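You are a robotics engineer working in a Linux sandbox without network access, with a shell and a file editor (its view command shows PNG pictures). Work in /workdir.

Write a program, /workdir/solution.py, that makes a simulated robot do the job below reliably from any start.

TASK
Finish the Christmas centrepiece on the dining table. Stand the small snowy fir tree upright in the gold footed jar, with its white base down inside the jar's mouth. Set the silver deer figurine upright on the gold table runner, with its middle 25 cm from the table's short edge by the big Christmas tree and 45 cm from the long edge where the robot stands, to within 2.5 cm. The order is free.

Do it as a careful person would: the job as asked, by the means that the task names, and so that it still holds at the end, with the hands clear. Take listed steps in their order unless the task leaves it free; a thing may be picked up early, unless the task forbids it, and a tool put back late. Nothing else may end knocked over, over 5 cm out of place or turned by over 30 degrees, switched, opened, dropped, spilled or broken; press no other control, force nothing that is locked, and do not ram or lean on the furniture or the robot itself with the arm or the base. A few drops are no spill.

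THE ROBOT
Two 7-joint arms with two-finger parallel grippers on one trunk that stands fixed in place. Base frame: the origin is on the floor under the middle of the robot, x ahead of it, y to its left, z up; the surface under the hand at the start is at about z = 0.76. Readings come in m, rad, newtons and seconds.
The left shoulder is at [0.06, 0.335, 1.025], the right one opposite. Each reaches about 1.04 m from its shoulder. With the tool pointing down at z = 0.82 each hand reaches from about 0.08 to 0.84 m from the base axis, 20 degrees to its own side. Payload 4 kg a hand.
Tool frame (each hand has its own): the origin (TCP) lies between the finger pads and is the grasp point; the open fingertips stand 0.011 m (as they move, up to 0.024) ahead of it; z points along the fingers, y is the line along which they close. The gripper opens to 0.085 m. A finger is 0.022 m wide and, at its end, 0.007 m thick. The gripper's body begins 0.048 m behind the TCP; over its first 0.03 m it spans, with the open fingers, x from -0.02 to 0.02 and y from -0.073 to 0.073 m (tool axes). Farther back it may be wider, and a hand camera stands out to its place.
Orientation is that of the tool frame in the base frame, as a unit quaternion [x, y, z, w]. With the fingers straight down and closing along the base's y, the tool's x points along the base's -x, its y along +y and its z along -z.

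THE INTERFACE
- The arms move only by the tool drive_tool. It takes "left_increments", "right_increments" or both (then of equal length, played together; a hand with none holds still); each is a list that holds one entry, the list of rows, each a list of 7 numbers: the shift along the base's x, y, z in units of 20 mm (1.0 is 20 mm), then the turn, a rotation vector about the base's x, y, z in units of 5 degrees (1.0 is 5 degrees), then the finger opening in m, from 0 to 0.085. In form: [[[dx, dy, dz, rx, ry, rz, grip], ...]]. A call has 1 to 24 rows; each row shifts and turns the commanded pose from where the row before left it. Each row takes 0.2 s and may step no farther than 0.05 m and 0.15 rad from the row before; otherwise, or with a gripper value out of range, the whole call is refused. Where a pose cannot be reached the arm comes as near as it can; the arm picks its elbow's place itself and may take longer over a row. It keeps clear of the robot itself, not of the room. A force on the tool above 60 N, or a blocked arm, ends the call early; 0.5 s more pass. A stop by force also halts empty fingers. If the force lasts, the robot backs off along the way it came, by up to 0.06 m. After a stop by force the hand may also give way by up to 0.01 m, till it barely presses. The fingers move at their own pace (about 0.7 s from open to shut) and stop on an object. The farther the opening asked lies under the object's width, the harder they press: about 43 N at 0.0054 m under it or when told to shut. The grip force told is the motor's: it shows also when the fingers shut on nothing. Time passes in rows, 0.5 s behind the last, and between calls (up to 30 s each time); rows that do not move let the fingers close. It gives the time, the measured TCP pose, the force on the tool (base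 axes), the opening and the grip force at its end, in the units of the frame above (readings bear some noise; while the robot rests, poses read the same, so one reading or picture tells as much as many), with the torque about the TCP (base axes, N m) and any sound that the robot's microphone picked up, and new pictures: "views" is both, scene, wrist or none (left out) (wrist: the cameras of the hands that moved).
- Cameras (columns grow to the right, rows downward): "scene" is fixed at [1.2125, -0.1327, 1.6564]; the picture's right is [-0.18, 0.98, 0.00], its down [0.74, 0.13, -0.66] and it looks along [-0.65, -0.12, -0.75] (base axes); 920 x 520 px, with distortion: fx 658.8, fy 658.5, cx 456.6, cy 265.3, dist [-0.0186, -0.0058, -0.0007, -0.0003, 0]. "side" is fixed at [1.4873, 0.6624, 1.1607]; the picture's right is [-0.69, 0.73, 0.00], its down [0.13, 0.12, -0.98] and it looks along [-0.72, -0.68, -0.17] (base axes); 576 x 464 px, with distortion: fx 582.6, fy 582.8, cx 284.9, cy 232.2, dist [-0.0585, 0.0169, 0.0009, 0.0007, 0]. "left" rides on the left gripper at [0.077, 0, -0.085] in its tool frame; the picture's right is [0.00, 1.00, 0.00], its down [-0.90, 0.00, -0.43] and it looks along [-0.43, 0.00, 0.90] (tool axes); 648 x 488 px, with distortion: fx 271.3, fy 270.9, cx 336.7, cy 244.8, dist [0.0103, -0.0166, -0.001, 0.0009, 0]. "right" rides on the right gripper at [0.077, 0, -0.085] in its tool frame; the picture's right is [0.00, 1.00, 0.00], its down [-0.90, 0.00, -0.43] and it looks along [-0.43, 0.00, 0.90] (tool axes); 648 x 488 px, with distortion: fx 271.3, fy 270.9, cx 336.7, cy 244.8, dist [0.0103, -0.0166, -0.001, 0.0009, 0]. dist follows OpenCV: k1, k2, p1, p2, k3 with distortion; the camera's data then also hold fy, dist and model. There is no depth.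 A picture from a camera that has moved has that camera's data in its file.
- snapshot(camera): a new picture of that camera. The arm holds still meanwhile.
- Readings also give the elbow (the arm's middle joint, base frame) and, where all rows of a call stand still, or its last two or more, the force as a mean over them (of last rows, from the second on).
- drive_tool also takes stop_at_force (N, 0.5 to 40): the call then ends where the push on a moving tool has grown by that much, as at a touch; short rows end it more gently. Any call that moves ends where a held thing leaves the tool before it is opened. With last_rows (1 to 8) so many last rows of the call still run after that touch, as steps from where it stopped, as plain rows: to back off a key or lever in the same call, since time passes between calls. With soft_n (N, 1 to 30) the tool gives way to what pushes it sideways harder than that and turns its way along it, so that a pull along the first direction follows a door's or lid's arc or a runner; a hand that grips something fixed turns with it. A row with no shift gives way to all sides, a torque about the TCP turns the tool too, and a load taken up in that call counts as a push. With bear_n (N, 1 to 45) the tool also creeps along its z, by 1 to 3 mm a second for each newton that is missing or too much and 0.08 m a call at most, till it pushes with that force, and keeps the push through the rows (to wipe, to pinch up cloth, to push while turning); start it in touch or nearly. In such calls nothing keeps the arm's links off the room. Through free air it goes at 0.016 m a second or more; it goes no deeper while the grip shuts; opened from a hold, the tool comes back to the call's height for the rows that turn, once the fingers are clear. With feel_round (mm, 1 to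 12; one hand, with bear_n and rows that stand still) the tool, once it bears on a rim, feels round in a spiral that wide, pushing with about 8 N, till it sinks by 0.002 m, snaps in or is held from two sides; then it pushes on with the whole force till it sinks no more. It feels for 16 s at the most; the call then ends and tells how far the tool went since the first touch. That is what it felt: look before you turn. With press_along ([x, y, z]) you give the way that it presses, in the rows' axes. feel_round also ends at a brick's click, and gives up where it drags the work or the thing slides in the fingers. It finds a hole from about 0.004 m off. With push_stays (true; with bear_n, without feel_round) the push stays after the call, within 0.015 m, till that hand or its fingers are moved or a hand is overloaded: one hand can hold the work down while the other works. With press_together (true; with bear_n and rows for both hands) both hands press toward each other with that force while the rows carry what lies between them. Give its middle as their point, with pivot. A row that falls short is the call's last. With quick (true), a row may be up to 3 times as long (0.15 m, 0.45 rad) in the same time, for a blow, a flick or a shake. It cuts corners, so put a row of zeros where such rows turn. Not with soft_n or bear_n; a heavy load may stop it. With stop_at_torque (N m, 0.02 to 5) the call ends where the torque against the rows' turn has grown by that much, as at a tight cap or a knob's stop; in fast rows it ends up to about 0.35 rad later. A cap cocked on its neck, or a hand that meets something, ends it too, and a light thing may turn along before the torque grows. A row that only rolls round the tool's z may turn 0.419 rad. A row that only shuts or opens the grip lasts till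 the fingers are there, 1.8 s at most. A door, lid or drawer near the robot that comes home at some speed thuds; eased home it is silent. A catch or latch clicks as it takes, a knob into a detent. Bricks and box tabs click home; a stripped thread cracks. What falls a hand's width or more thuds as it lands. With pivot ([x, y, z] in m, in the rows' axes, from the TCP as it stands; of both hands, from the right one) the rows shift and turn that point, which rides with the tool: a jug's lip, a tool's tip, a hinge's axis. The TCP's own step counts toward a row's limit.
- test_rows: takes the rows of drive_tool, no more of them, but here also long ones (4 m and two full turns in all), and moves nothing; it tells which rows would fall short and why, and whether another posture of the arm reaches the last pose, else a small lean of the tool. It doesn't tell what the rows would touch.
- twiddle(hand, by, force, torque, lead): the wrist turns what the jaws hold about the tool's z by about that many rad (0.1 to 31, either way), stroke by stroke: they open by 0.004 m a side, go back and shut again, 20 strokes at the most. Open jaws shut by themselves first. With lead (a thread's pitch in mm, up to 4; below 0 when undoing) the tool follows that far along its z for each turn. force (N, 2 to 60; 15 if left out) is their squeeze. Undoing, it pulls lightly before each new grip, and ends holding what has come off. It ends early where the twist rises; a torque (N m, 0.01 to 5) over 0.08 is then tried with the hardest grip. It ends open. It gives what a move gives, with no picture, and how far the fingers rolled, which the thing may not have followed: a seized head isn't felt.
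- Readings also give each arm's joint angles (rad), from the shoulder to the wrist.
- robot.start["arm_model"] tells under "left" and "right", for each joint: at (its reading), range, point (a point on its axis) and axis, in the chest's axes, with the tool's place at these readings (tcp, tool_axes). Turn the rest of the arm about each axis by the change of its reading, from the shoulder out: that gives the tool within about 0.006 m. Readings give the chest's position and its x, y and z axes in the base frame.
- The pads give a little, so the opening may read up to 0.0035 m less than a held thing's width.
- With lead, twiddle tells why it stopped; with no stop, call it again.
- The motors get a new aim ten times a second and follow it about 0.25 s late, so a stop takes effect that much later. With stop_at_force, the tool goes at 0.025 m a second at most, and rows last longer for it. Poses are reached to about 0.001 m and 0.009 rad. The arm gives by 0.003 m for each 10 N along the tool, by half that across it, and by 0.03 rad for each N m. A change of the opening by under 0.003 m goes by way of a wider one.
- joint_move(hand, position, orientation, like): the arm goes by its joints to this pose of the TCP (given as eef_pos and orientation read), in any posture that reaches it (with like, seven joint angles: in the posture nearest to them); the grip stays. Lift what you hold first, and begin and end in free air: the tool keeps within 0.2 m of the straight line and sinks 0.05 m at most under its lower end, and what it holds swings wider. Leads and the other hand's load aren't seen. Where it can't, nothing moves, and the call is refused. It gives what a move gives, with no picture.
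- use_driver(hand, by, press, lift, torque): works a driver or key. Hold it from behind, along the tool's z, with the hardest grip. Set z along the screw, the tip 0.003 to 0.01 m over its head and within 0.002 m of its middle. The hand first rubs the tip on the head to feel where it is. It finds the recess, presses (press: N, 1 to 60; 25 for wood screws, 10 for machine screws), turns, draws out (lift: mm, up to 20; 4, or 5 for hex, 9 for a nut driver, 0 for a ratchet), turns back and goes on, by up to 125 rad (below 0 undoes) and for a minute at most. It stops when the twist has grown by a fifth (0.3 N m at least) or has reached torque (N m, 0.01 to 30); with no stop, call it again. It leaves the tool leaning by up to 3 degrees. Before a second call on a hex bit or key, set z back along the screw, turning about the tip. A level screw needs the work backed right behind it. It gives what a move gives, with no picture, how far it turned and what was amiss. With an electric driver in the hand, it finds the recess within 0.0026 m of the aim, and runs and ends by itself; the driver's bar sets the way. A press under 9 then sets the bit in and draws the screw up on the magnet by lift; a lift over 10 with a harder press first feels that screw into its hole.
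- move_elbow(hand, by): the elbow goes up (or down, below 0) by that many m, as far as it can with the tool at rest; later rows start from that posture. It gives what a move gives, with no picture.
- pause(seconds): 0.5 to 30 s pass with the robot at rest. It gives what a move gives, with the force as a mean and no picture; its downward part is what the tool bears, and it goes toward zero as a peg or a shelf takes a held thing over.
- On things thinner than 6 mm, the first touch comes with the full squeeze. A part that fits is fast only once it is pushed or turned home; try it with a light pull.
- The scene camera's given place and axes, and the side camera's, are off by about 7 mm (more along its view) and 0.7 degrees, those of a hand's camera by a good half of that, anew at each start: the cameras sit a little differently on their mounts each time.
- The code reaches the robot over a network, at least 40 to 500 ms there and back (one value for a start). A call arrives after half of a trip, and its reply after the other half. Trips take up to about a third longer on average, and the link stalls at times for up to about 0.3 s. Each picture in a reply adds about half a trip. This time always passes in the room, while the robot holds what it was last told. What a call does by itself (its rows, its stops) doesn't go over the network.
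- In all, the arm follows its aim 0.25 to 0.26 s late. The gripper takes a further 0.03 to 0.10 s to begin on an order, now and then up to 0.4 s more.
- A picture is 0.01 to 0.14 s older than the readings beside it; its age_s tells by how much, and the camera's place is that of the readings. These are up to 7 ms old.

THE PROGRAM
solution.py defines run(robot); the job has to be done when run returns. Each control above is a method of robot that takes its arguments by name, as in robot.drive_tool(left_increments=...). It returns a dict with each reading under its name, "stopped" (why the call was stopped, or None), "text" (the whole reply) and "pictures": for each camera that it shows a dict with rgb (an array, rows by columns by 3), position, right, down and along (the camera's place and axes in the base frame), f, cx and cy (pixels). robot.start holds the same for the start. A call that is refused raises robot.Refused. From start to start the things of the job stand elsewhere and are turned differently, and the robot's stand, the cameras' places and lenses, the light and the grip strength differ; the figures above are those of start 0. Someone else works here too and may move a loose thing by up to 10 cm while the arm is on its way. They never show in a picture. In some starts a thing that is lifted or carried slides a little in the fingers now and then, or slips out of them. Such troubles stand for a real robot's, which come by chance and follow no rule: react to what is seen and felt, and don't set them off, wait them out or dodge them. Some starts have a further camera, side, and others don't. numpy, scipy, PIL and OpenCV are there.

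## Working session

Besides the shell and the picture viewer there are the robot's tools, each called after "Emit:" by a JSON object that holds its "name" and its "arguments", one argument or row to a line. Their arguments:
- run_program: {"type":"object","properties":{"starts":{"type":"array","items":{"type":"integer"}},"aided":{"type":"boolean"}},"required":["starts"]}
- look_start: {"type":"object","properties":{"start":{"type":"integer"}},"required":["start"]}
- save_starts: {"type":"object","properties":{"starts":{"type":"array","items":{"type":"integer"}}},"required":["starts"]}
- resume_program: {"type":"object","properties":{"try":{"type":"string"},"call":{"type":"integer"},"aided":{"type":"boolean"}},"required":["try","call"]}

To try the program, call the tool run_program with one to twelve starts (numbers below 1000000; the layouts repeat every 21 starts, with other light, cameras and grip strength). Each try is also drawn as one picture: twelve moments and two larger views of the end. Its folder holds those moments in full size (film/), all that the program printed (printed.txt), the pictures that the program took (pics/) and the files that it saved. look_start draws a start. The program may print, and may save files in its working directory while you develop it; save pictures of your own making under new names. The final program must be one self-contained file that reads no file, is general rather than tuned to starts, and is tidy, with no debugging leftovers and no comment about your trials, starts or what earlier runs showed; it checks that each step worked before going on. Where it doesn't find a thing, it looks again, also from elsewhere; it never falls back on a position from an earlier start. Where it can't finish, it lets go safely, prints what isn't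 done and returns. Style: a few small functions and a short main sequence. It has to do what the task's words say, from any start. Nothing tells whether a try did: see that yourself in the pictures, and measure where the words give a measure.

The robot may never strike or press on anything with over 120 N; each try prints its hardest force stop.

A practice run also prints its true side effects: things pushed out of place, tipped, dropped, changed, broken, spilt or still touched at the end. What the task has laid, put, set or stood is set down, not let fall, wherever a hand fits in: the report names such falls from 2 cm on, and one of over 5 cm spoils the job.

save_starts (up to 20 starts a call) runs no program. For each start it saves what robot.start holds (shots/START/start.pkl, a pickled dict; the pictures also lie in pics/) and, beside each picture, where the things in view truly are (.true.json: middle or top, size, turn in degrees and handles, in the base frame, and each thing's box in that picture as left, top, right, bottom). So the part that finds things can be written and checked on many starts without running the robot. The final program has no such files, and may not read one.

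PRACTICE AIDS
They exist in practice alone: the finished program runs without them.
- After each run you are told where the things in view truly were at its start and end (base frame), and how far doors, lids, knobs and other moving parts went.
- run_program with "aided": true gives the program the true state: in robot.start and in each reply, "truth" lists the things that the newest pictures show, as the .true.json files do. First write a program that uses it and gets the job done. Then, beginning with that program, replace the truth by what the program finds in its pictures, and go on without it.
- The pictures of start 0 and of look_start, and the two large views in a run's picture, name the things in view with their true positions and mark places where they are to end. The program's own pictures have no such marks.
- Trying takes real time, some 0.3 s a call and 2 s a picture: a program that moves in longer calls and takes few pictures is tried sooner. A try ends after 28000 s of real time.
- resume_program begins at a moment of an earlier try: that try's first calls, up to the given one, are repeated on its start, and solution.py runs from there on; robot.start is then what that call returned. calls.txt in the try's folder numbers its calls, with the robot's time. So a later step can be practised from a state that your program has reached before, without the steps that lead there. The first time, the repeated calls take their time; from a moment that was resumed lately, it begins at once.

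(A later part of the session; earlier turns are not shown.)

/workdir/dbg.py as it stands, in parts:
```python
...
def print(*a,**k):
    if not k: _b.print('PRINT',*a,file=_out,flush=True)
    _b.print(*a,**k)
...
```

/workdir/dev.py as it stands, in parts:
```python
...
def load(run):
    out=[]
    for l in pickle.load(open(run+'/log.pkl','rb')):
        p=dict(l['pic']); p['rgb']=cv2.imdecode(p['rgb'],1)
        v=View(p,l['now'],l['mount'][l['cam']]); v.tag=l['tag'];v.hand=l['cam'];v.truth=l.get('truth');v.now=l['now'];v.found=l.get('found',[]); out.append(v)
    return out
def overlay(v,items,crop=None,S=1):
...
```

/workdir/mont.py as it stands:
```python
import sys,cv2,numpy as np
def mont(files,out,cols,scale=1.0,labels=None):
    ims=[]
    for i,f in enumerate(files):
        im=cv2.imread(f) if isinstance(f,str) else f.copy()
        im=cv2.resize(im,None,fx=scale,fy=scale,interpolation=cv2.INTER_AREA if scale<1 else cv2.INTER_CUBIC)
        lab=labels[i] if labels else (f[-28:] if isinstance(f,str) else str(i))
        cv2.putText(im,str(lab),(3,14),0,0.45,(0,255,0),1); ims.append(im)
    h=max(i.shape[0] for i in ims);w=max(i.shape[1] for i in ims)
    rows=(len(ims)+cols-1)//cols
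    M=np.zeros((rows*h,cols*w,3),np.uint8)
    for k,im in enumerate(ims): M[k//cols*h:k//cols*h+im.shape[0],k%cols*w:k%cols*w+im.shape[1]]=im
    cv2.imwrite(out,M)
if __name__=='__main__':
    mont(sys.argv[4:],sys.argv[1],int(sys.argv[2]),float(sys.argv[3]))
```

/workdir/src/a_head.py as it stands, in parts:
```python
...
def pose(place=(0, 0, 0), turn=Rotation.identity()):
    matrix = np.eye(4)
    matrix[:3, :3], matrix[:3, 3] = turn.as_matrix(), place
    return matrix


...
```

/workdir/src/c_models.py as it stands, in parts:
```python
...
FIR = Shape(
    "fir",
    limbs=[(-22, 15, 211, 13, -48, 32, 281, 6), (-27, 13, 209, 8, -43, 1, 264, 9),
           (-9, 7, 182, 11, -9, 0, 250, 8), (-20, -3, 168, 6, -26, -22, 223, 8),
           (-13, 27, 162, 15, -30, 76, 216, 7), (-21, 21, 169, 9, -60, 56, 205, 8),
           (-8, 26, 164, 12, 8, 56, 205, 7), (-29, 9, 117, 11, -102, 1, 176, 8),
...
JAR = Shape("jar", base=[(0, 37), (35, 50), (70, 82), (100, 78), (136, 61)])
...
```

```bash
cd /workdir && for s in 0 5 6; do echo start $s; grep -E "^[A-Z]|FAIL|Error|File" runs/013_start$s/out.txt | cut -c1-130; done | head -150
```

```text
start 0
CORNER [0.35  0.348 0.76 ] yaw -0 tilt 0.0 671
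LOCATE fir 10 [ 0.548 -0.201  0.76 ] yaw -90 tilt 0.6 q 0.89 12.7s
LOCATE deer 10 [0.418 0.037 0.759] yaw -90 tilt 0.2 q 0.94 6.4s
JAR 10 None 0.21 0.07
LOCATE fir 10 [ 0.547 -0.199  0.76 ] yaw -90 tilt 0.6 q 0.92 11.9s
LOCATE deer 10 [0.418 0.036 0.76 ] yaw -90 tilt 0.1 q 0.94 5.5s
JAR 10 [0.8398, -0.198] 0.26 0.09
PLAN fir right grasp [-0.027  0.01   0.232] hd 70 p 45 end [ 0.84  -0.198  0.803] yaw -70 tilt 0.0
LOCATE fir 2 [ 0.548 -0.196  0.758] yaw -90 tilt 1.3 q 0.92 0.4s
LOCATE fir 2 [ 0.548 -0.196  0.759] yaw -90 tilt 1.0 q 0.88 0.3s
LOCATE fir 2 [ 0.548 -0.198  0.759] yaw -90 tilt 0.5 q 0.87 0.3s
LOCATE fir 2 [ 0.549 -0.2    0.759] yaw -90 tilt 0.1 q 0.87 0.3s
LOCATE fir 2 [ 0.555 -0.179  0.789] yaw -96 tilt 4.3 q 0.87 0.4s
LOCATE fir 2 [ 0.554 -0.181  0.926] yaw -97 tilt 3.6 q 0.81 0.5s
PLAN fir right grasp [-0.022  0.003  0.231] hd 74 p 44 end [ 0.84  -0.198  0.803] yaw -70 tilt 0.0
LOCATE fir 2 [ 0.554 -0.181  0.926] yaw -97 tilt 3.5 q 0.81 0.4s
LOCATE fir 3 [ 0.84  -0.193  0.928] yaw -69 tilt 1.3 q 0.81 0.6s
JAR 2 [0.8399, -0.1938] 0.26 0.16
LOCATE fir 3 [ 0.838 -0.193  0.911] yaw -70 tilt 0.5 q 0.82 0.6s
JAR 2 [0.8402, -0.1946] 0.26 0.17
LOCATE fir 3 [ 0.842 -0.199  0.867] yaw -70 tilt 1.3 q 0.85 0.6s
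  317 right [ 0.834 -0.172  1.046] hd 3 p 44 FAIL stopped in row 13 (right hand): the force on the tool changed by as much as was 
LOCATE fir 3 [ 0.838 -0.195  0.824] yaw -70 tilt 0.1 q 0.89 0.6s
  329 right [ 0.835 -0.173  1.029] hd 3 p 44 FAIL stopped in row 4 (right hand): the force on the tool changed by as much as was a
LOCATE fir 3 [ 0.839 -0.194  0.822] yaw -70 tilt 0.3 q 0.90 0.5s
  342 right [ 0.835 -0.172  1.031] hd 3 p 44 FAIL stopped in row 4 (right hand): the force on the tool changed by as much as was a
LOCATE fir 3 [ 0.839 -0.194  0.821] yaw -70 tilt 0.2 q 0.89 0.5s
  355 right [ 0.834 -0.172  1.031] hd 3 p 44 FAIL stopped in row 4 (right hand): the force on the tool changed by as much as was a
LOCATE fir 3 [ 0.839 -0.194  0.82 ] yaw -70 tilt 0.3 q 0.88 0.6s
  388 right [ 0.559 -0.173  0.987] hd -20 p 46 FAIL stopped in row 10 (right hand): the force on the tool changed by as much as wa
PRINT Trying again: the fir did not come down
LOCATE fir 4 [ 0.715 -0.388  0.988] yaw -35 tilt 129.1 q 0.44 19.0s
LOCATE fir 10 [ 0.558 -0.174  0.76 ] yaw -89 tilt 0.6 q 0.88 12.6s
LOCATE deer 10 [0.418 0.037 0.759] yaw -90 tilt 0.2 q 0.94 6.2s
JAR 10 [0.8392, -0.1922] 0.23 0.08
PLAN fir right grasp [-0.027  0.01   0.232] hd 70 p 45 end [ 0.839 -0.192  0.803] yaw -70 tilt 0.0
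LOCATE fir 2 [ 0.557 -0.169  0.757] yaw -89 tilt 1.4 q 0.90 0.3s
LOCATE fir 2 [ 0.558 -0.17   0.759] yaw -89 tilt 0.9 q 0.89 0.4s
LOCATE fir 2 [ 0.558 -0.17   0.76 ] yaw -89 tilt 0.7 q 0.86 0.4s
LOCATE fir 2 [ 0.558 -0.173  0.76 ] yaw -89 tilt 0.2 q 0.88 0.3s
LOCATE fir 2 [ 0.573 -0.141  0.776] yaw -99 tilt 7.5 q 0.90 0.6s
LOCATE fir 2 [ 0.575 -0.141  0.925] yaw -100 tilt 7.1 q 0.86 0.4s
PLAN fir right grasp [-0.024  0.002  0.246] hd 74 p 46 end [ 0.839 -0.192  0.803] yaw -70 tilt 0.0
LOCATE fir 2 [ 0.575 -0.141  0.925] yaw -100 tilt 7.1 q 0.87 0.4s
LOCATE fir 3 [ 0.837 -0.191  0.927] yaw -70 tilt 0.8 q 0.84 0.4s
JAR 2 [0.839, -0.1888] 0.28 0.16
LOCATE fir 3 [ 0.839 -0.175  0.91 ] yaw -72 tilt 3.0 q 0.82 0.6s
JAR 2 [0.8393, -0.1884] 0.22 0.14
LOCATE fir 3 [ 0.839 -0.188  0.912] yaw -70 tilt 0.3 q 0.82 0.6s
JAR 2 [0.8396, -0.1889] 0.26 0.16
LOCATE fir 3 [ 0.838 -0.189  0.867] yaw -70 tilt 0.6 q 0.84 0.6s
  661 right [ 0.834 -0.166  1.062] hd 2 p 45 FAIL stopped in row 13 (right hand): the force on the tool changed by as much as was 
LOCATE fir 3 [ 0.84  -0.19   0.821] yaw -70 tilt 0.3 q 0.87 0.6s
  674 right [ 0.832 -0.166  1.045] hd 2 p 46 FAIL stopped in row 4 (right hand): the force on the tool changed by as much as was a
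LOCATE fir 3 [ 0.84  -0.189  0.82 ] yaw -70 tilt 0.2 q 0.91 0.6s
  687 right [ 0.833 -0.165  1.045] hd 2 p 46 FAIL stopped in row 4 (right hand): the force on the tool changed by as much as was a
LOCATE fir 3 [ 0.84  -0.189  0.82 ] yaw -70 tilt 0.4 q 0.90 0.6s
  700 right [ 0.834 -0.166  1.045] hd 2 p 46 FAIL stopped in row 4 (right hand): the force on the tool changed by as much as was a
LOCATE fir 3 [ 0.838 -0.189  0.819] yaw -70 tilt 0.3 q 0.92 0.5s
  730 right [ 0.569 -0.146  0.987] hd -20 p 45 FAIL stopped in row 24 (right hand): the force on the tool changed by as much as wa
PRINT Trying again: the fir did not come down
LOCATE fir 4 [ 0.651 -0.173  0.959] yaw -129 tilt 142.3 q 0.40 19.2s
LOCATE fir 10 [ 0.581 -0.127  0.76 ] yaw -96 tilt 0.6 q 0.91 11.4s
LOCATE deer 10 [0.418 0.037 0.76 ] yaw -90 tilt 0.3 q 0.94 5.4s
JAR 10 [0.7172, -0.1439] 0.32 0.09
PLAN fir right grasp [-0.027  0.01   0.232] hd 85 p 45 end [ 0.717 -0.144  0.803] yaw -70 tilt 0.0
LOCATE fir 2 [ 0.58  -0.121  0.757] yaw -95 tilt 1.5 q 0.88 0.4s
LOCATE fir 2 [ 0.58  -0.12   0.758] yaw -95 tilt 1.8 q 0.85 0.3s
LOCATE fir 2 [ 0.582 -0.124  0.76 ] yaw -96 tilt 0.4 q 0.89 0.3s
LOCATE fir 2 [ 0.582 -0.124  0.76 ] yaw -95 tilt 0.3 q 0.85 0.3s
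LOCATE fir 3 [ 0.585 -0.092  0.767] yaw -99 tilt 7.2 q 0.94 0.9s
LOCATE fir 3 [ 0.589 -0.083  0.924] yaw -101 tilt 9.5 q 0.85 0.7s
JAR 2 None 0.16 0.12
  959 right [ 0.596 -0.099  0.987] hd -12 p 45 FAIL stopped in row 9 (right hand): the force on the tool changed by as much as was
PRINT Trying again: the jar was not found again
LOCATE fir 4 [ 0.584 -0.028  0.804] yaw -160 tilt 72.0 q 0.91 3.3s
PRINT Trying again: there is no way to move the fir
LOCATE fir 4 [ 0.585 -0.028  0.803] yaw -160 tilt 71.6 q 0.91 2.8s
PRINT Trying again: there is no way to move the fir
LOCATE fir 4 [ 0.584 -0.028  0.803] yaw -160 tilt 71.6 q 0.91 2.7s
PRINT Trying again: there is no way to move the fir
LOCATE fir 4 [ 0.584 -0.028  0.803] yaw -160 tilt 71.6 q 0.91 2.8s
PRINT Trying again: there is no way to move the fir
LOCATE fir 4 [ 0.585 -0.028  0.803] yaw -160 tilt 71.4 q 0.93 2.7s
PRINT Trying again: there is no way to move the fir
LOCATE fir 4 [ 0.584 -0.028  0.803] yaw -159 tilt 71.4 q 0.90 2.5s
PRINT Trying again: there is no way to move the fir
PRINT Not done: the fir is not in its place (too many attempts).
LOCATE deer 4 [0.418 0.036 0.76 ] yaw -90 tilt 0.1 q 0.91 1.3s
PLAN deer right grasp [0.047 0.    0.117] hd 180 p 80 end [ 0.56  -0.342  0.76 ] yaw -30 tilt 0.0
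LOCATE deer 2 [0.418 0.037 0.758] yaw -90 tilt 0.3 q 0.91 0.2s
LOCATE deer 2 [0.418 0.037 0.759] yaw -90 tilt 0.6 q 0.85 0.2s
LOCATE deer 2 [0.419 0.037 0.759] yaw -90 tilt 0.8 q 0.85 0.2s
LOCATE deer 2 [0.418 0.037 0.759] yaw -90 tilt 0.7 q 0.82 0.2s
LOCATE deer 2 [0.418 0.038 0.79 ] yaw -90 tilt 1.4 q 0.87 0.3s
LOCATE deer 2 [0.419 0.038 0.885] yaw -90 tilt 4.2 q 0.82 0.3s
PLAN deer right grasp [0.042 0.001 0.119] hd -174 p 83 end [ 0.56  -0.342  0.76 ] yaw -30 tilt 0.0
LOCATE deer 2 [0.419 0.038 0.89 ] yaw -90 tilt 5.5 q 0.83 0.3s
LOCATE deer 2 [ 0.568 -0.344  0.885] yaw -30 tilt 7.3 q 0.74 4.1s
LOCATE deer 2 [ 0.56  -0.342  0.886] yaw -30 tilt 0.3 q 0.80 0.5s
LOCATE deer 2 [ 0.561 -0.342  0.775] yaw -30 tilt 0.3 q 0.71 4.6s
  1353 right [ 0.599 -0.366  0.875] hd 150 p 77 FAIL stopped in row 9 (right hand): the force on the tool changed by as much as wa
LOCATE deer 2 [ 0.56  -0.341  0.761] yaw -30 tilt 0.2 q 0.69 5.2s
  1369 right [ 0.622 -0.377  1.17 ] hd 149 p 77 FAIL None [ -1.4   0.4 -91.3  -0.1  -0.1  -0.4] F [0.5, 0.0, -0.1] gap 0.0852 q [-
LOCATE deer 4 [ 0.56  -0.341  0.76 ] yaw -30 tilt 0.3 q 0.76 13.9s
PLAN deer right grasp [0.047 0.    0.116] hd 180 p 90 end [ 0.56  -0.342  0.76 ] yaw -30 tilt 0.0
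LOCATE deer 2 [ 0.56  -0.341  0.759] yaw -30 tilt 0.2 q 0.73 0.3s
LOCATE deer 2 [ 0.561 -0.341  0.76 ] yaw -30 tilt 0.5 q 0.62 0.3s
LOCATE deer 2 [ 0.561 -0.341  0.76 ] yaw -30 tilt 0.6 q 0.58 0.3s
LOCATE deer 3 [ 0.561 -0.341  0.76 ] yaw -31 tilt 0.5 q 0.53 0.4s
PRINT Trying again: the deer is not where it was expected
LOCATE deer 4 [ 0.56  -0.341  0.761] yaw -30 tilt 0.4 q 0.73 11.2s
PLAN deer right grasp [0.047 0.    0.116] hd 180 p 90 end [ 0.56  -0.342  0.76 ] yaw -30 tilt 0.0
LOCATE deer 2 [ 0.56 -0.34  0.76] yaw -30 tilt 0.4 q 0.73 0.3s
LOCATE deer 2 [ 0.56 -0.34  0.76] yaw -30 tilt 0.5 q 0.71 0.3s
LOCATE deer 2 [ 0.561 -0.341  0.76 ] yaw -30 tilt 0.6 q 0.67 0.2s
LOCATE deer 2 [ 0.56  -0.34   0.759] yaw -30 tilt 1.0 q 0.60 0.2s
LOCATE deer 3 [ 0.561 -0.341  0.759] yaw -31 tilt 0.9 q 0.56 0.3s
PRINT Trying again: the deer is not where it was expected
LOCATE deer 4 [ 0.56  -0.341  0.761] yaw -30 tilt 0.4 q 0.74 9.2s
PLAN deer right grasp [0.047 0.    0.116] hd 180 p 90 end [ 0.56  -0.342  0.76 ] yaw -30 tilt 0.0
LOCATE deer 2 [ 0.56  -0.341  0.76 ] yaw -30 tilt 0.2 q 0.79 0.2s
LOCATE deer 2 [ 0.56  -0.341  0.76 ] yaw -30 tilt 0.5 q 0.65 0.2s
LOCATE deer 2 [ 0.561 -0.341  0.76 ] yaw -30 tilt 0.6 q 0.67 0.2s
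LOCATE deer 2 [ 0.56 -0.34  0.76] yaw -30 tilt 0.6 q 0.70 0.2s
LOCATE deer 2 [ 0.561 -0.339  0.791] yaw -30 tilt 0.6 q 0.71 3.9s
LOCATE deer 2 [ 0.561 -0.339  0.791] yaw -30 tilt 0.6 q 0.60 3.3s
LOCATE deer 3 [ 0.562 -0.339  0.791] yaw -31 tilt 0.4 q 0.57 4.4s
  1731 right [ 0.6   -0.365  0.872] hd 1 p 90 FAIL stopped in row 12 (right hand): the force on the tool changed by as much as was
PRINT Trying again: the deer is not where it was expected
LOCATE deer 4 [ 0.56  -0.341  0.761] yaw -31 tilt 0.5 q 0.71 7.9s
PLAN deer right grasp [0.047 0.    0.116] hd 180 p 90 end [ 0.56  -0.342  0.76 ] yaw -30 tilt 0.0
LOCATE deer 2 [ 0.559 -0.341  0.76 ] yaw -31 tilt 0.3 q 0.75 0.3s
LOCATE deer 2 [ 0.56  -0.341  0.76 ] yaw -31 tilt 0.5 q 0.67 0.2s
LOCATE deer 2 [ 0.56 -0.34  0.76] yaw -31 tilt 0.6 q 0.67 0.2s
LOCATE deer 2 [ 0.56 -0.34  0.76] yaw -31 tilt 0.5 q 0.72 0.3s
LOCATE deer 2 [ 0.561 -0.34   0.79 ] yaw -31 tilt 0.5 q 0.68 4.1s
LOCATE deer 2 [ 0.561 -0.34   0.79 ] yaw -31 tilt 0.5 q 0.72 4.6s
PLAN deer right grasp [0.046 0.    0.116] hd -128 p 90 end [ 0.56  -0.342  0.76 ] yaw -30 tilt 0.0
LOCATE deer 2 [ 0.561 -0.34   0.791] yaw -31 tilt 0.2 q 0.69 3.7s
LOCATE deer 2 [ 0.56  -0.341  0.79 ] yaw -30 tilt 0.3 q 0.68 3.0s
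LOCATE deer 2 [ 0.56  -0.342  0.776] yaw -30 tilt 0.1 q 0.68 3.5s
  1886 right [ 0.601 -0.364  0.873] hd -158 p 90 FAIL stopped in row 9 (right hand): the force on the tool changed by as much as w
LOCATE deer 2 [ 0.559 -0.34   0.761] yaw -30 tilt 0.4 q 0.67 3.4s
LOCATE deer 4 [ 0.559 -0.341  0.76 ] yaw -30 tilt 0.4 q 0.75 9.5s
PLAN deer right grasp [0.047 0.    0.116] hd 180 p 90 end [ 0.56  -0.342  0.76 ] yaw -30 tilt 0.0
LOCATE deer 2 [ 0.559 -0.341  0.759] yaw -30 tilt 0.4 q 0.78 0.2s
LOCATE deer 2 [ 0.559 -0.341  0.76 ] yaw -30 tilt 0.4 q 0.68 0.2s
LOCATE deer 2 [ 0.56 -0.34  0.76] yaw -30 tilt 0.5 q 0.68 0.3s
```

```bash
cd /workdir && for s in 5 6; do echo start $s; grep -E "^(PLAN|PRINT|JAR)|FAIL|LOCATE fir 3" runs/013_start$s/out.txt | sed -E 's/stopped in row ([0-9]+) [^[]*/stop\1 /; s/ +/ /g' | cut -c1-170 | head -24; done; grep -B1 "PRINT.*deer" runs/013_start6/out.txt | sed -E 's/stopped in row ([0-9]+) [^[]*/stop\1 /; s/ +/ /g' | head -3
python -c "
from dev import *
V=load('runs/013_start0');ims=[]
for i,v in enumerate(V[:110]):
    for name,n,(at,q) in v.found:
        if n==3 and i<70:
            T={t['name']:t for t in v.truth}; print(i,at[:3,3].round(3).tolist(),[(k[:6],t.get('centre',t.get('top')),t.get('tilt')) for k,t in T.items() if 'jar' in k and 'lid' not in k or 'fir' in k])
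            if len(ims)<8 and at[2,3]<.92: ims+=[overlay(u,[(FIR,at)],450) if k else overlay(u,[(JAR,pose([.84,-.198,.76]))],450) for k,u in enumerate(V[i-2:i])]
mont(ims,'v/a.png',4)"
```

```text
start 5
JAR 10 [0.789, -0.1977] 0.28 0.12
PLAN fir right grasp [-0.027 0.01 0.232] hd 40 p 45 end [ 0.789 -0.198 0.803] yaw -70 tilt 0.0
PLAN fir right grasp [-0.024 0.01 0.229] hd 30 p 46 end [ 0.789 -0.198 0.803] yaw -55 tilt 0.0
LOCATE fir 3 [ 0.783 -0.198 0.93 ] yaw -54 tilt 1.2 q 0.80 0.6s
JAR 2 [0.7885, -0.1958] 0.31 0.14
LOCATE fir 3 [ 0.788 -0.196 0.91 ] yaw -55 tilt 0.1 q 0.82 0.6s
JAR 2 [0.7887, -0.1956] 0.30 0.14
LOCATE fir 3 [ 0.79 -0.199 0.866] yaw -56 tilt 1.3 q 0.80 17.5s
 283 right [ 0.785 -0.171 1.044] hd -25 p 46 FAIL stop12 [-0.8 1.1 5.9 0.4 0.2 0.2] F [-0.7, -0.8, -5.8] gap 0.0519 q [ 0.5 0.7 0.2 1.1 0.6 0.9 -1. ] {'stop_at_force': 3}
LOCATE fir 3 [ 0.789 -0.195 0.824] yaw -54 tilt 0.2 q 0.80 0.8s
 296 right [ 0.785 -0.17 1.027] hd -25 p 46 FAIL stop5 [-0.3 1. 22.3 -0.4 -0.4 0.5] F [-0.3, 0.3, -0.2] gap 0.0519 q [ 0.5 0.7 0.2 1.1 0.6 0.9 -1. ] {'stop_at_force': 4} 
LOCATE fir 3 [ 0.789 -0.195 0.82 ] yaw -54 tilt 0.1 q 0.82 0.6s
 309 right [ 0.785 -0.17 1.03 ] hd -25 p 46 FAIL stop4 [ 0.3 0.8 19.1 -0.2 -0. 0.2] F [0.1, 0.3, -0.4] gap 0.0519 q [ 0.5 0.7 0.2 1.1 0.6 0.9 -1. ] {'stop_at_force': 4} 
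LOCATE fir 3 [ 0.789 -0.196 0.82 ] yaw -55 tilt 0.4 q 0.80 0.6s
 321 right [ 0.785 -0.17 1.031] hd -25 p 46 FAIL stop3 [-0.3 1.2 18.8 -0.3 -0.2 0.2] F [-1.0, 0.8, -0.2] gap 0.0519 q [ 0.5 0.7 0.2 1.1 0.6 0.9 -1. ] {'stop_at_force': 4}
LOCATE fir 3 [ 0.786 -0.194 0.82 ] yaw -55 tilt 0.7 q 0.81 0.6s
PRINT Trying again: the fir did not come down
JAR 10 [0.7603, -0.1721] 0.38 0.14
PLAN fir right grasp [-0.027 0.01 0.222] hd 75 p 70 end [ 0.51 -0.222 0.76 ] yaw -30 tilt 0.0
 555 right [ 0.367 -0.261 0.983] hd 174 p 70 FAIL stop6 [ 0.6 0.1 3. -0. 0.1 -0.1] F [-0.1, -1.2, 1.9] gap 0.0848 q [ 0. 0.3 -0.2 1.7 -0. 1.4 2.9] {'stop_at_force': 6} 
PRINT Trying again: the hand was stopped on its way to the fir
PLAN fir right grasp [-0.027 0.01 0.222] hd 75 p 70 end [ 0.51 -0.222 0.76 ] yaw -30 tilt 0.0
 667 right [ 0.367 -0.261 0.982] hd 174 p 70 FAIL stop6 [ 0.9 -0.4 3.4 -0. 0.2 -0.3] F [-0.5, -0.6, 0.2] gap 0.0848 q [-0.1 0.4 -0.2 1.7 -0. 1.4 2.9] {'stop_at_force': 6}
PRINT Trying again: the hand was stopped on its way to the fir
start 6
JAR 10 [0.7396, -0.1474] 0.41 0.13
PLAN fir left grasp [-0.027 0.01 0.232] hd 55 p 45 end [ 0.74 -0.147 0.803] yaw -70 tilt 0.0
PLAN fir left grasp [-0.024 0. 0.231] hd 70 p 47 end [ 0.74 -0.147 0.803] yaw -85 tilt 0.0
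LOCATE fir 3 [ 0.737 -0.152 0.927] yaw -85 tilt 1.2 q 0.86 0.7s
JAR 2 [0.7406, -0.1484] 0.36 0.22
LOCATE fir 3 [ 0.74 -0.148 0.909] yaw -85 tilt 0.1 q 0.88 0.7s
JAR 2 [0.74, -0.148] 0.34 0.25
LOCATE fir 3 [ 0.742 -0.147 0.865] yaw -85 tilt 0.3 q 0.88 0.7s
 286 left [ 0.735 -0.122 1.05 ] hd -14 p 46 FAIL stop12 [ 1.4 -1.7 0.6 -0.2 0.2 0.2] F [-0.5, -1.0, -2.0] gap 0.0434 q [ 0.9 0.8 0.5 0.9 -0.1 0.7 -0.5] {'stop_at_force': 
LOCATE fir 3 [ 0.739 -0.148 0.824] yaw -85 tilt 0.5 q 0.89 0.6s
 298 left [ 0.737 -0.123 1.027] hd -15 p 46 FAIL stop4 [ 0.7 0. 22.8 0.4 0.4 0. ] F [-1.4, -0.4, 1.1] gap 0.0427 q [ 0.9 0.8 0.5 0.9 -0.1 0.7 -0.5] {'stop_at_force': 4} 
LOCATE fir 3 [ 0.738 -0.147 0.823] yaw -85 tilt 0.7 q 0.89 0.6s
 312 left [ 0.737 -0.123 1.028] hd -15 p 45 FAIL stop5 [-0. -0.7 20.8 0.2 0.5 0.1] F [-0.4, 0.3, -0.5] gap 0.0427 q [ 0.9 0.8 0.5 0.9 -0.1 0.7 -0.5] {'stop_at_force': 4} 
LOCATE fir 3 [ 0.739 -0.147 0.822] yaw -85 tilt 0.4 q 0.91 0.6s
 326 left [ 0.738 -0.123 1.028] hd -15 p 46 FAIL stop5 [-0.2 0.1 20.8 -0. 0.2 0.2] F [0.6, -0.3, -0.3] gap 0.0427 q [ 0.9 0.8 0.5 0.9 -0.1 0.7 -0.5] {'stop_at_force': 4} 
LOCATE fir 3 [ 0.738 -0.147 0.822] yaw -85 tilt 0.5 q 0.91 0.5s
 366 left [ 0.342 -0.184 0.987] hd -130 p 46 FAIL stop10 [ 0.6 0.6 4.3 -0. 0. 0. ] F [-0.2, -0.4, 0.4] gap 0.0427 q [ 0.4 0.7 -0.5 1.3 -0.5 1.1 1.7] {'stop_at_force': 4} 
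PRINT Trying again: the fir did not come down
JAR 10 [0.7339, -0.1452] 0.42 0.13
PLAN fir left grasp [-0.027 0.01 0.232] hd 70 p 45 end [ 0.734 -0.145 0.803] yaw -85 tilt 0.0
PLAN fir left grasp [-0.026 0.01 0.231] hd 66 p 45 end [ 0.734 -0.145 0.803] yaw -85 tilt 0.0
LOCATE fir 3 [ 0.726 -0.143 0.927] yaw -85 tilt 1.5 q 0.88 0.6s
JAR 2 [0.7351, -0.146] 0.36 0.22
LOCATE fir 3 [ 0.733 -0.145 0.912] yaw -85 tilt 0.7 q 0.89 0.6s
 1545 left SWING [0.42 0.22 1.2 ] hd 0 p 70 None [-0.3 0.2 -0.1 -0.1 -0. 0.1] q [ 0. -0.1 -0.3 1.5 0.1 1.4 -0.4]
PRINT Trying again: the hand was stopped on its way to the deer
--
37 [0.84, -0.193, 0.928] [('small ', [0.835, -0.169, 1.073], 1), ('jar', [0.84, -0.198, 0.803], None), ('footed', [0.84, -0.198, 0.829], 0)]
40 [0.838, -0.193, 0.911] [('small ', [0.834, -0.167, 1.055], 0), ('jar', [0.84, -0.198, 0.803], None), ('footed', [0.84, -0.198, 0.829], 0)]
43 [0.842, -0.199, 0.867] [('small ', [0.837, -0.168, 1.011], 1), ('jar', [0.84, -0.198, 0.803], None), ('footed', [0.84, -0.198, 0.829], 0)]
46 [0.838, -0.195, 0.824] [('small ', [0.834, -0.167, 0.968], 1), ('jar', [0.841, -0.193, 0.803], None), ('footed', [0.841, -0.193, 0.829], 0)]
49 [0.839, -0.194, 0.822] [('small ', [0.834, -0.167, 0.966], 1), ('jar', [0.841, -0.193, 0.803], None), ('footed', [0.841, -0.193, 0.829], 0)]
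52 [0.839, -0.194, 0.821] [('small ', [0.834, -0.167, 0.966], 1), ('jar', [0.841, -0.193, 0.803], None), ('footed', [0.841, -0.193, 0.829], 0)]
55 [0.839, -0.194, 0.82] [('small ', [0.834, -0.167, 0.965], 1), ('jar', [0.841, -0.193, 0.803], None), ('footed', [0.841, -0.193, 0.829], 0)]
```

View /workdir/v/a.png

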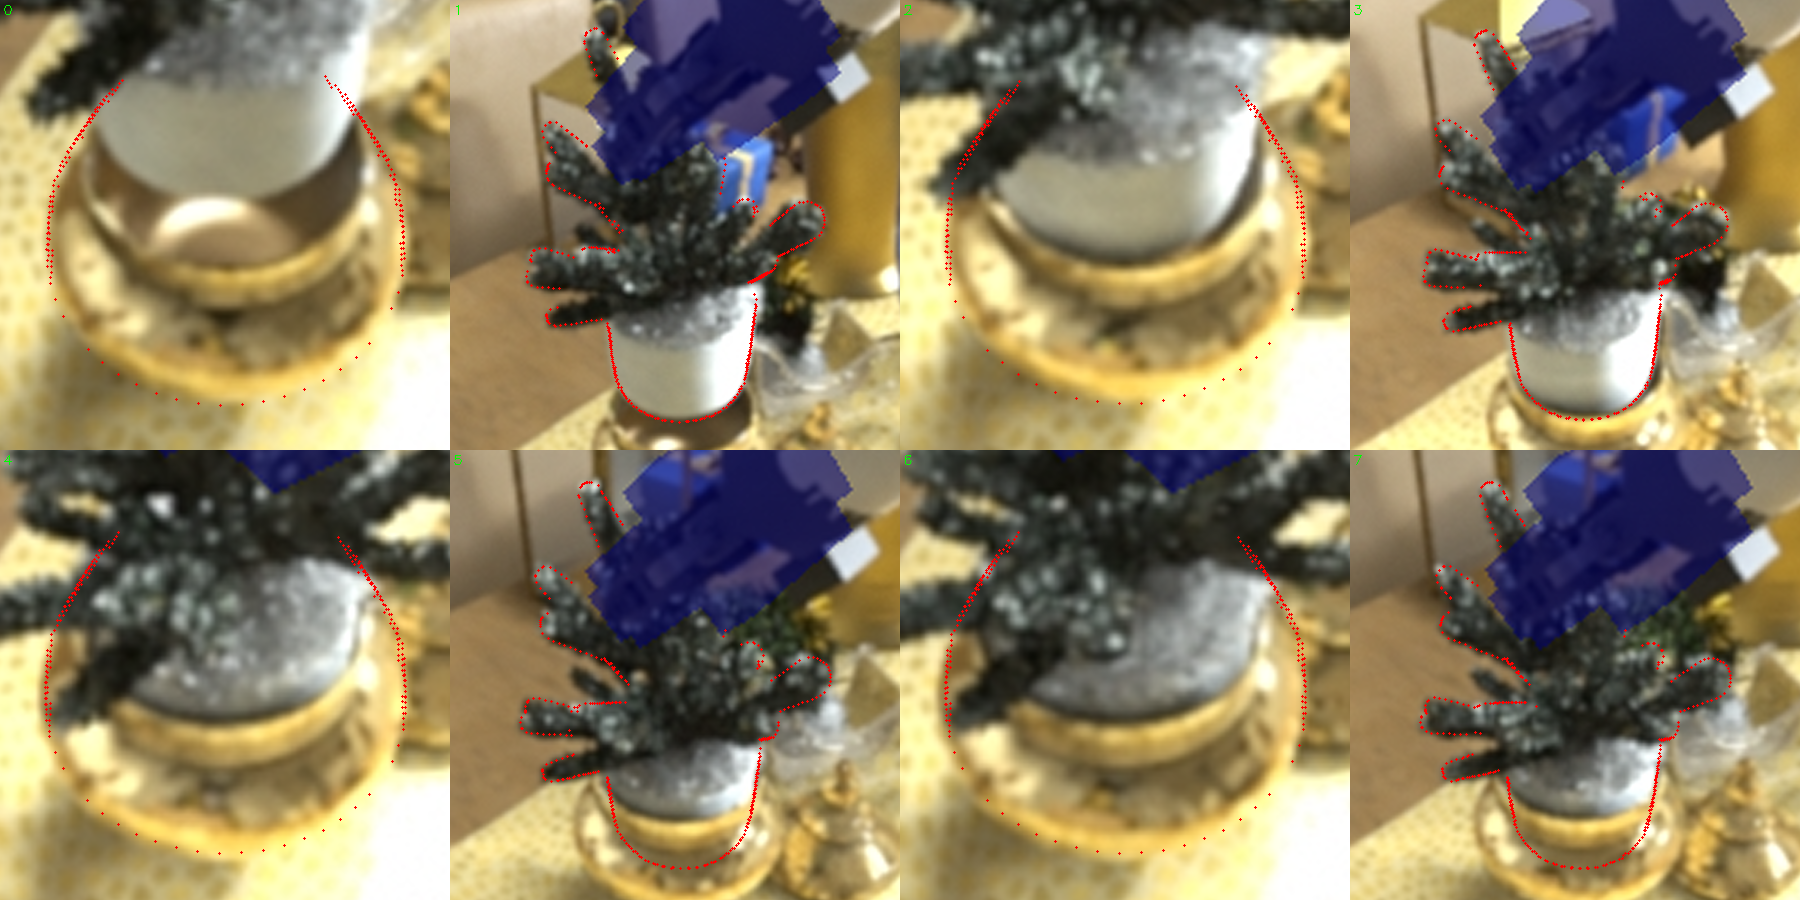

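```bash
cd /workdir && cat > sh.sh <<'EOF'
#!/bin/sh
sed -E 's/stopped in row ([0-9]+) \([a-z]* hand\): the force on the tool changed[^[]*/force\1 /; s/stopped in row ([0-9]+) \([a-z]* hand\): ([^;[]{0,30})[^[]*/stop\1 \2 /; s/ +/ /g; s/\{.stop_at_force.: ([0-9]+)\}/f\1/' | cut -c1-${1:-160}
EOF
chmod +x sh.sh; grep -v -E "shot|SWING" runs/013_start6/out.txt | grep -A11 -m1 "PLAN deer" | ./sh.sh; echo ...;  grep -v -E "shot|SWING|right" runs/013_start6/out.txt | grep -B30 "could not be lined" | ./sh.sh
```

```text
PLAN deer left grasp [0.047 0. 0.117] hd 180 p 80 end [0.701 0.148 0.762] yaw 170 tilt 0.0
 1495 right [ 0.303 -0.236 1.188] hd 89 p 31 OK [ 1.2 -0.5 -0.6 0.6 0.3 -0.1] F [-0.4, -0.8, -0.2] gap 0.0853 q [ 1.2 -0.6 1.2 1.9 -0.5 1.4 1.6] 
 1500 left [0.308 0.07 1.17 ] hd 90 p 80 OK [-0.5 -1.1 -1. 0.2 0.5 0.1] F [-0.6, 0.0, 0.2] gap 0.0853 q [ 0.5 0.3 -0.6 1.2 0.2 1.9 -2.6] 
 1501 right [ 0.303 -0.236 1.188] hd 89 p 31 OK [ 1.1 -0.2 -0.6 0.3 0.5 -0.2] F [0.5, 0.5, -0.2] gap 0.0853 q [ 1.2 -0.6 1.2 1.9 -0.5 1.4 1.6] 
LOCATE deer 2 [0.308 0.138 0.759] yaw -90 tilt 0.4 q 0.95 0.2s
 1514 left [0.309 0.069 0.994] hd 92 p 80 OK [ 0.1 -1.7 -0.2 -0.1 0.1 -0.2] F [-0.7, 0.2, -0.3] gap 0.0853 q [ 0.5 0.3 -0.6 1.7 0.3 1.3 -2.7] f6 
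 1515 right [ 0.303 -0.236 1.188] hd 89 p 32 OK [ 1.2 0. -0.5 0.3 0.3 -0.2] F [0.4, -0.4, 0.4] gap 0.0853 q [ 1.2 -0.6 1.2 1.9 -0.5 1.4 1.6] 
LOCATE deer 2 [0.308 0.137 0.759] yaw -90 tilt 0.2 q 0.91 0.2s
 1523 left [0.309 0.079 0.935] hd 91 p 80 OK [-0.8 -1.8 -1.1 -0. 0.2 0.1] F [0.5, 0.1, -0.8] gap 0.0853 q [ 0.5 0.4 -0.5 1.8 0.3 1.1 -2.7] f6 
 1524 right [ 0.303 -0.236 1.188] hd 89 p 32 OK [ 0.9 0. -0.5 0.2 0.4 -0.2] F [0.2, -0.5, 0.9] gap 0.0853 q [ 1.2 -0.6 1.2 1.9 -0.5 1.4 1.6] 
LOCATE deer 2 [0.308 0.138 0.758] yaw -90 tilt 1.3 q 0.88 0.3s
 1532 left [0.309 0.088 0.874] hd 91 p 79 FAIL force7 [ 0.2 -2.5 5.3 -0.1 0.3 0.2] F [-1.3, -0.1, 0.7] gap 0.0853 q [ 0.5 0.5 -0.5 1.9 0.4 1. -2.8] f6 
...
 2045 left [0.309 0.067 0.995] hd 91 p 80 OK [ 1.5 1.4 0.3 0.3 0.5 -0.1] F [1.1, 0.3, -0.3] gap 0.0853 q [ 0.5 0.3 -0.5 1.7 0.3 1.3 -2.7] f6 
LOCATE deer 2 [0.309 0.137 0.759] yaw -90 tilt 0.2 q 0.89 0.2s
 2054 left [0.309 0.079 0.935] hd 91 p 80 OK [ 1.2 1.6 0.4 0.5 0.4 -0.1] F [0.0, 0.8, -0.8] gap 0.0853 q [ 0.5 0.4 -0.5 1.8 0.3 1.2 -2.7] f6 
LOCATE deer 2 [0.309 0.137 0.758] yaw -90 tilt 1.0 q 0.89 0.3s
 2064 left [0.309 0.088 0.875] hd 91 p 79 OK [1.1 0.4 2.3 0.2 0.2 0. ] F [-0.1, 0.7, 5.3] gap 0.0853 q [ 0.5 0.5 -0.5 1.9 0.4 1. -2.8] f6 
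LOCATE deer 2 [0.309 0.136 0.76 ] yaw -90 tilt 0.3 q 0.83 0.2s
 2071 left [0.309 0.088 0.875] hd 91 p 79 OK [ 0.7 0.6 1.9 -0.2 0.1 -0.1] F [-0.3, 0.9, 3.5] gap 0.0349 q [ 0.5 0.5 -0.5 1.9 0.4 1. -2.8] 
 2072 left [0.309 0.088 0.905] hd 91 p 79 OK [ 0.9 1. -0.1 0.2 0.2 -0.1] F [-0.2, 0.1, -3.4] gap 0.0349 q [ 0.5 0.4 -0.5 1.9 0.4 1.1 -2.8] 
LOCATE deer 2 [0.31 0.138 0.788] yaw -90 tilt 1.0 q 0.89 0.3s
 2079 left [0.309 0.088 0.907] hd 91 p 79 OK [ 0.8 1.1 0.3 0.2 0.2 -0.1] F [-0.5, -0.2, -3.8] gap 0.0349 q [ 0.5 0.4 -0.5 1.9 0.4 1.1 -2.8] 
LOCATE deer 2 [0.31 0.138 0.79 ] yaw -90 tilt 1.1 q 0.88 0.3s
PLAN deer left grasp [ 0.048 -0.002 0.117] hd 179 p 80 end [0.701 0.148 0.762] yaw 170 tilt 0.0
 2086 left [0.309 0.088 0.907] hd 91 p 79 OK [ 0.7 0.9 0.2 0.2 0.2 -0.1] F [0.8, 0.4, -3.6] gap 0.0349 q [ 0.5 0.4 -0.5 1.9 0.4 1.1 -2.8] 
LOCATE deer 2 [0.31 0.138 0.791] yaw -90 tilt 1.1 q 0.89 0.3s
 2102 left [0.654 0.158 0.907] hd -11 p 80 OK [-0. 2.8 2.1 0.4 -0.5 0.4] F [-2.7, 1.1, 5.4] gap 0.0346 q [-0.1 0.9 -0.9 1.3 0.8 1.1 -0.6] 
LOCATE deer 2 [0.701 0.154 0.764] yaw 174 tilt 1.3 q 0.86 0.3s
 2110 left [0.652 0.159 0.933] hd -20 p 79 OK [ 1. 2.3 0.1 0.1 -0.2 0.2] F [-0.5, -0.7, -3.6] gap 0.0346 q [-0.2 0.9 -0.9 1.2 0.7 1.2 -0.5] 
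LOCATE deer 2 [0.681 0.152 0.78 ] yaw 168 tilt 8.7 q 0.85 0.3s
 2117 left [0.649 0.157 0.937] hd -13 p 71 OK [ 0.5 3.1 0.9 0.1 -0.4 0.2] F [0.4, 0.2, -2.9] gap 0.0346 q [-0.2 0.8 -0.9 1.5 0.8 0.9 -0.7] 
LOCATE deer 2 [0.688 0.151 0.788] yaw 170 tilt 5.6 q 0.83 0.3s
 2125 left [0.647 0.157 0.934] hd -12 p 65 OK [ 0.3 2.1 0.8 0.3 -0.7 -0. ] F [0.4, 0.4, -3.0] gap 0.0346 q [-0.2 0.7 -0.8 1.6 0.9 0.8 -0.8] 
LOCATE deer 2 [0.686 0.153 0.786] yaw 169 tilt 6.3 q 0.85 0.3s
 2132 left [0.646 0.157 0.933] hd -13 p 59 OK [ 0.6 2.5 0.4 0.2 -0.4 -0.1] F [-0.1, 0.2, -3.3] gap 0.0346 q [-0.2 0.6 -0.8 1.7 1. 0.6 -1. ] 
LOCATE deer 2 [0.663 0.156 0.783] yaw 170 tilt 16.1 q 0.85 0.3s
 2139 left [0.646 0.157 0.933] hd -13 p 59 OK [ 0.8 2.4 0.7 0.2 -0.4 -0.1] F [0.0, 0.0, -3.5] gap 0.0346 q [-0.2 0.6 -0.8 1.7 1. 0.6 -1. ] 
 2149 left [0.308 0.09 0.933] hd 90 p 80 OK [ 2.2 0.6 0.4 0.3 0.1 -0.1] F [-0.1, 0.2, -2.6] gap 0.0346 q [ 0.4 0.4 -0.5 1.9 0.3 1.1 -2.7] 
 2150 left [0.308 0.09 0.872] hd 90 p 80 FAIL force5 [ 2.4 0.2 52.3 0.2 0.4 -0.2] F [-0.2, 0.4, -3.2] gap 0.0346 q [ 0.4 0.4 -0.6 1.9 0.3 1.1 -2.7] f4 
 2152 left [0.31 0.09 0.924] hd 92 p 80 OK [-0.1 -0.1 2. 0.2 -0.2 0.1] F [0.2, -1.0, -0.1] gap 0.0854 q [ 0.4 0.4 -0.6 1.9 0.3 1.1 -2.7] 
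 2155 left [0.311 0.069 1.042] hd 92 p 80 OK [ 0.2 0.5 1.9 0.2 -0.2 -0. ] F [-0.4, -0.8, -0.1] gap 0.0854 q [ 0.5 0.3 -0.6 1.6 0.2 1.5 -2.6] 
 2156 left [0.311 0.069 1.17 ] hd 92 p 80 OK [-0.9 -0.1 2. -0.1 -0.3 0.1] F [-0.2, -0.2, -0.2] gap 0.0854 q [ 0.5 0.3 -0.6 1.2 0.2 1.9 -2.6] 
PRINT Trying again: the deer could not be lined up
```

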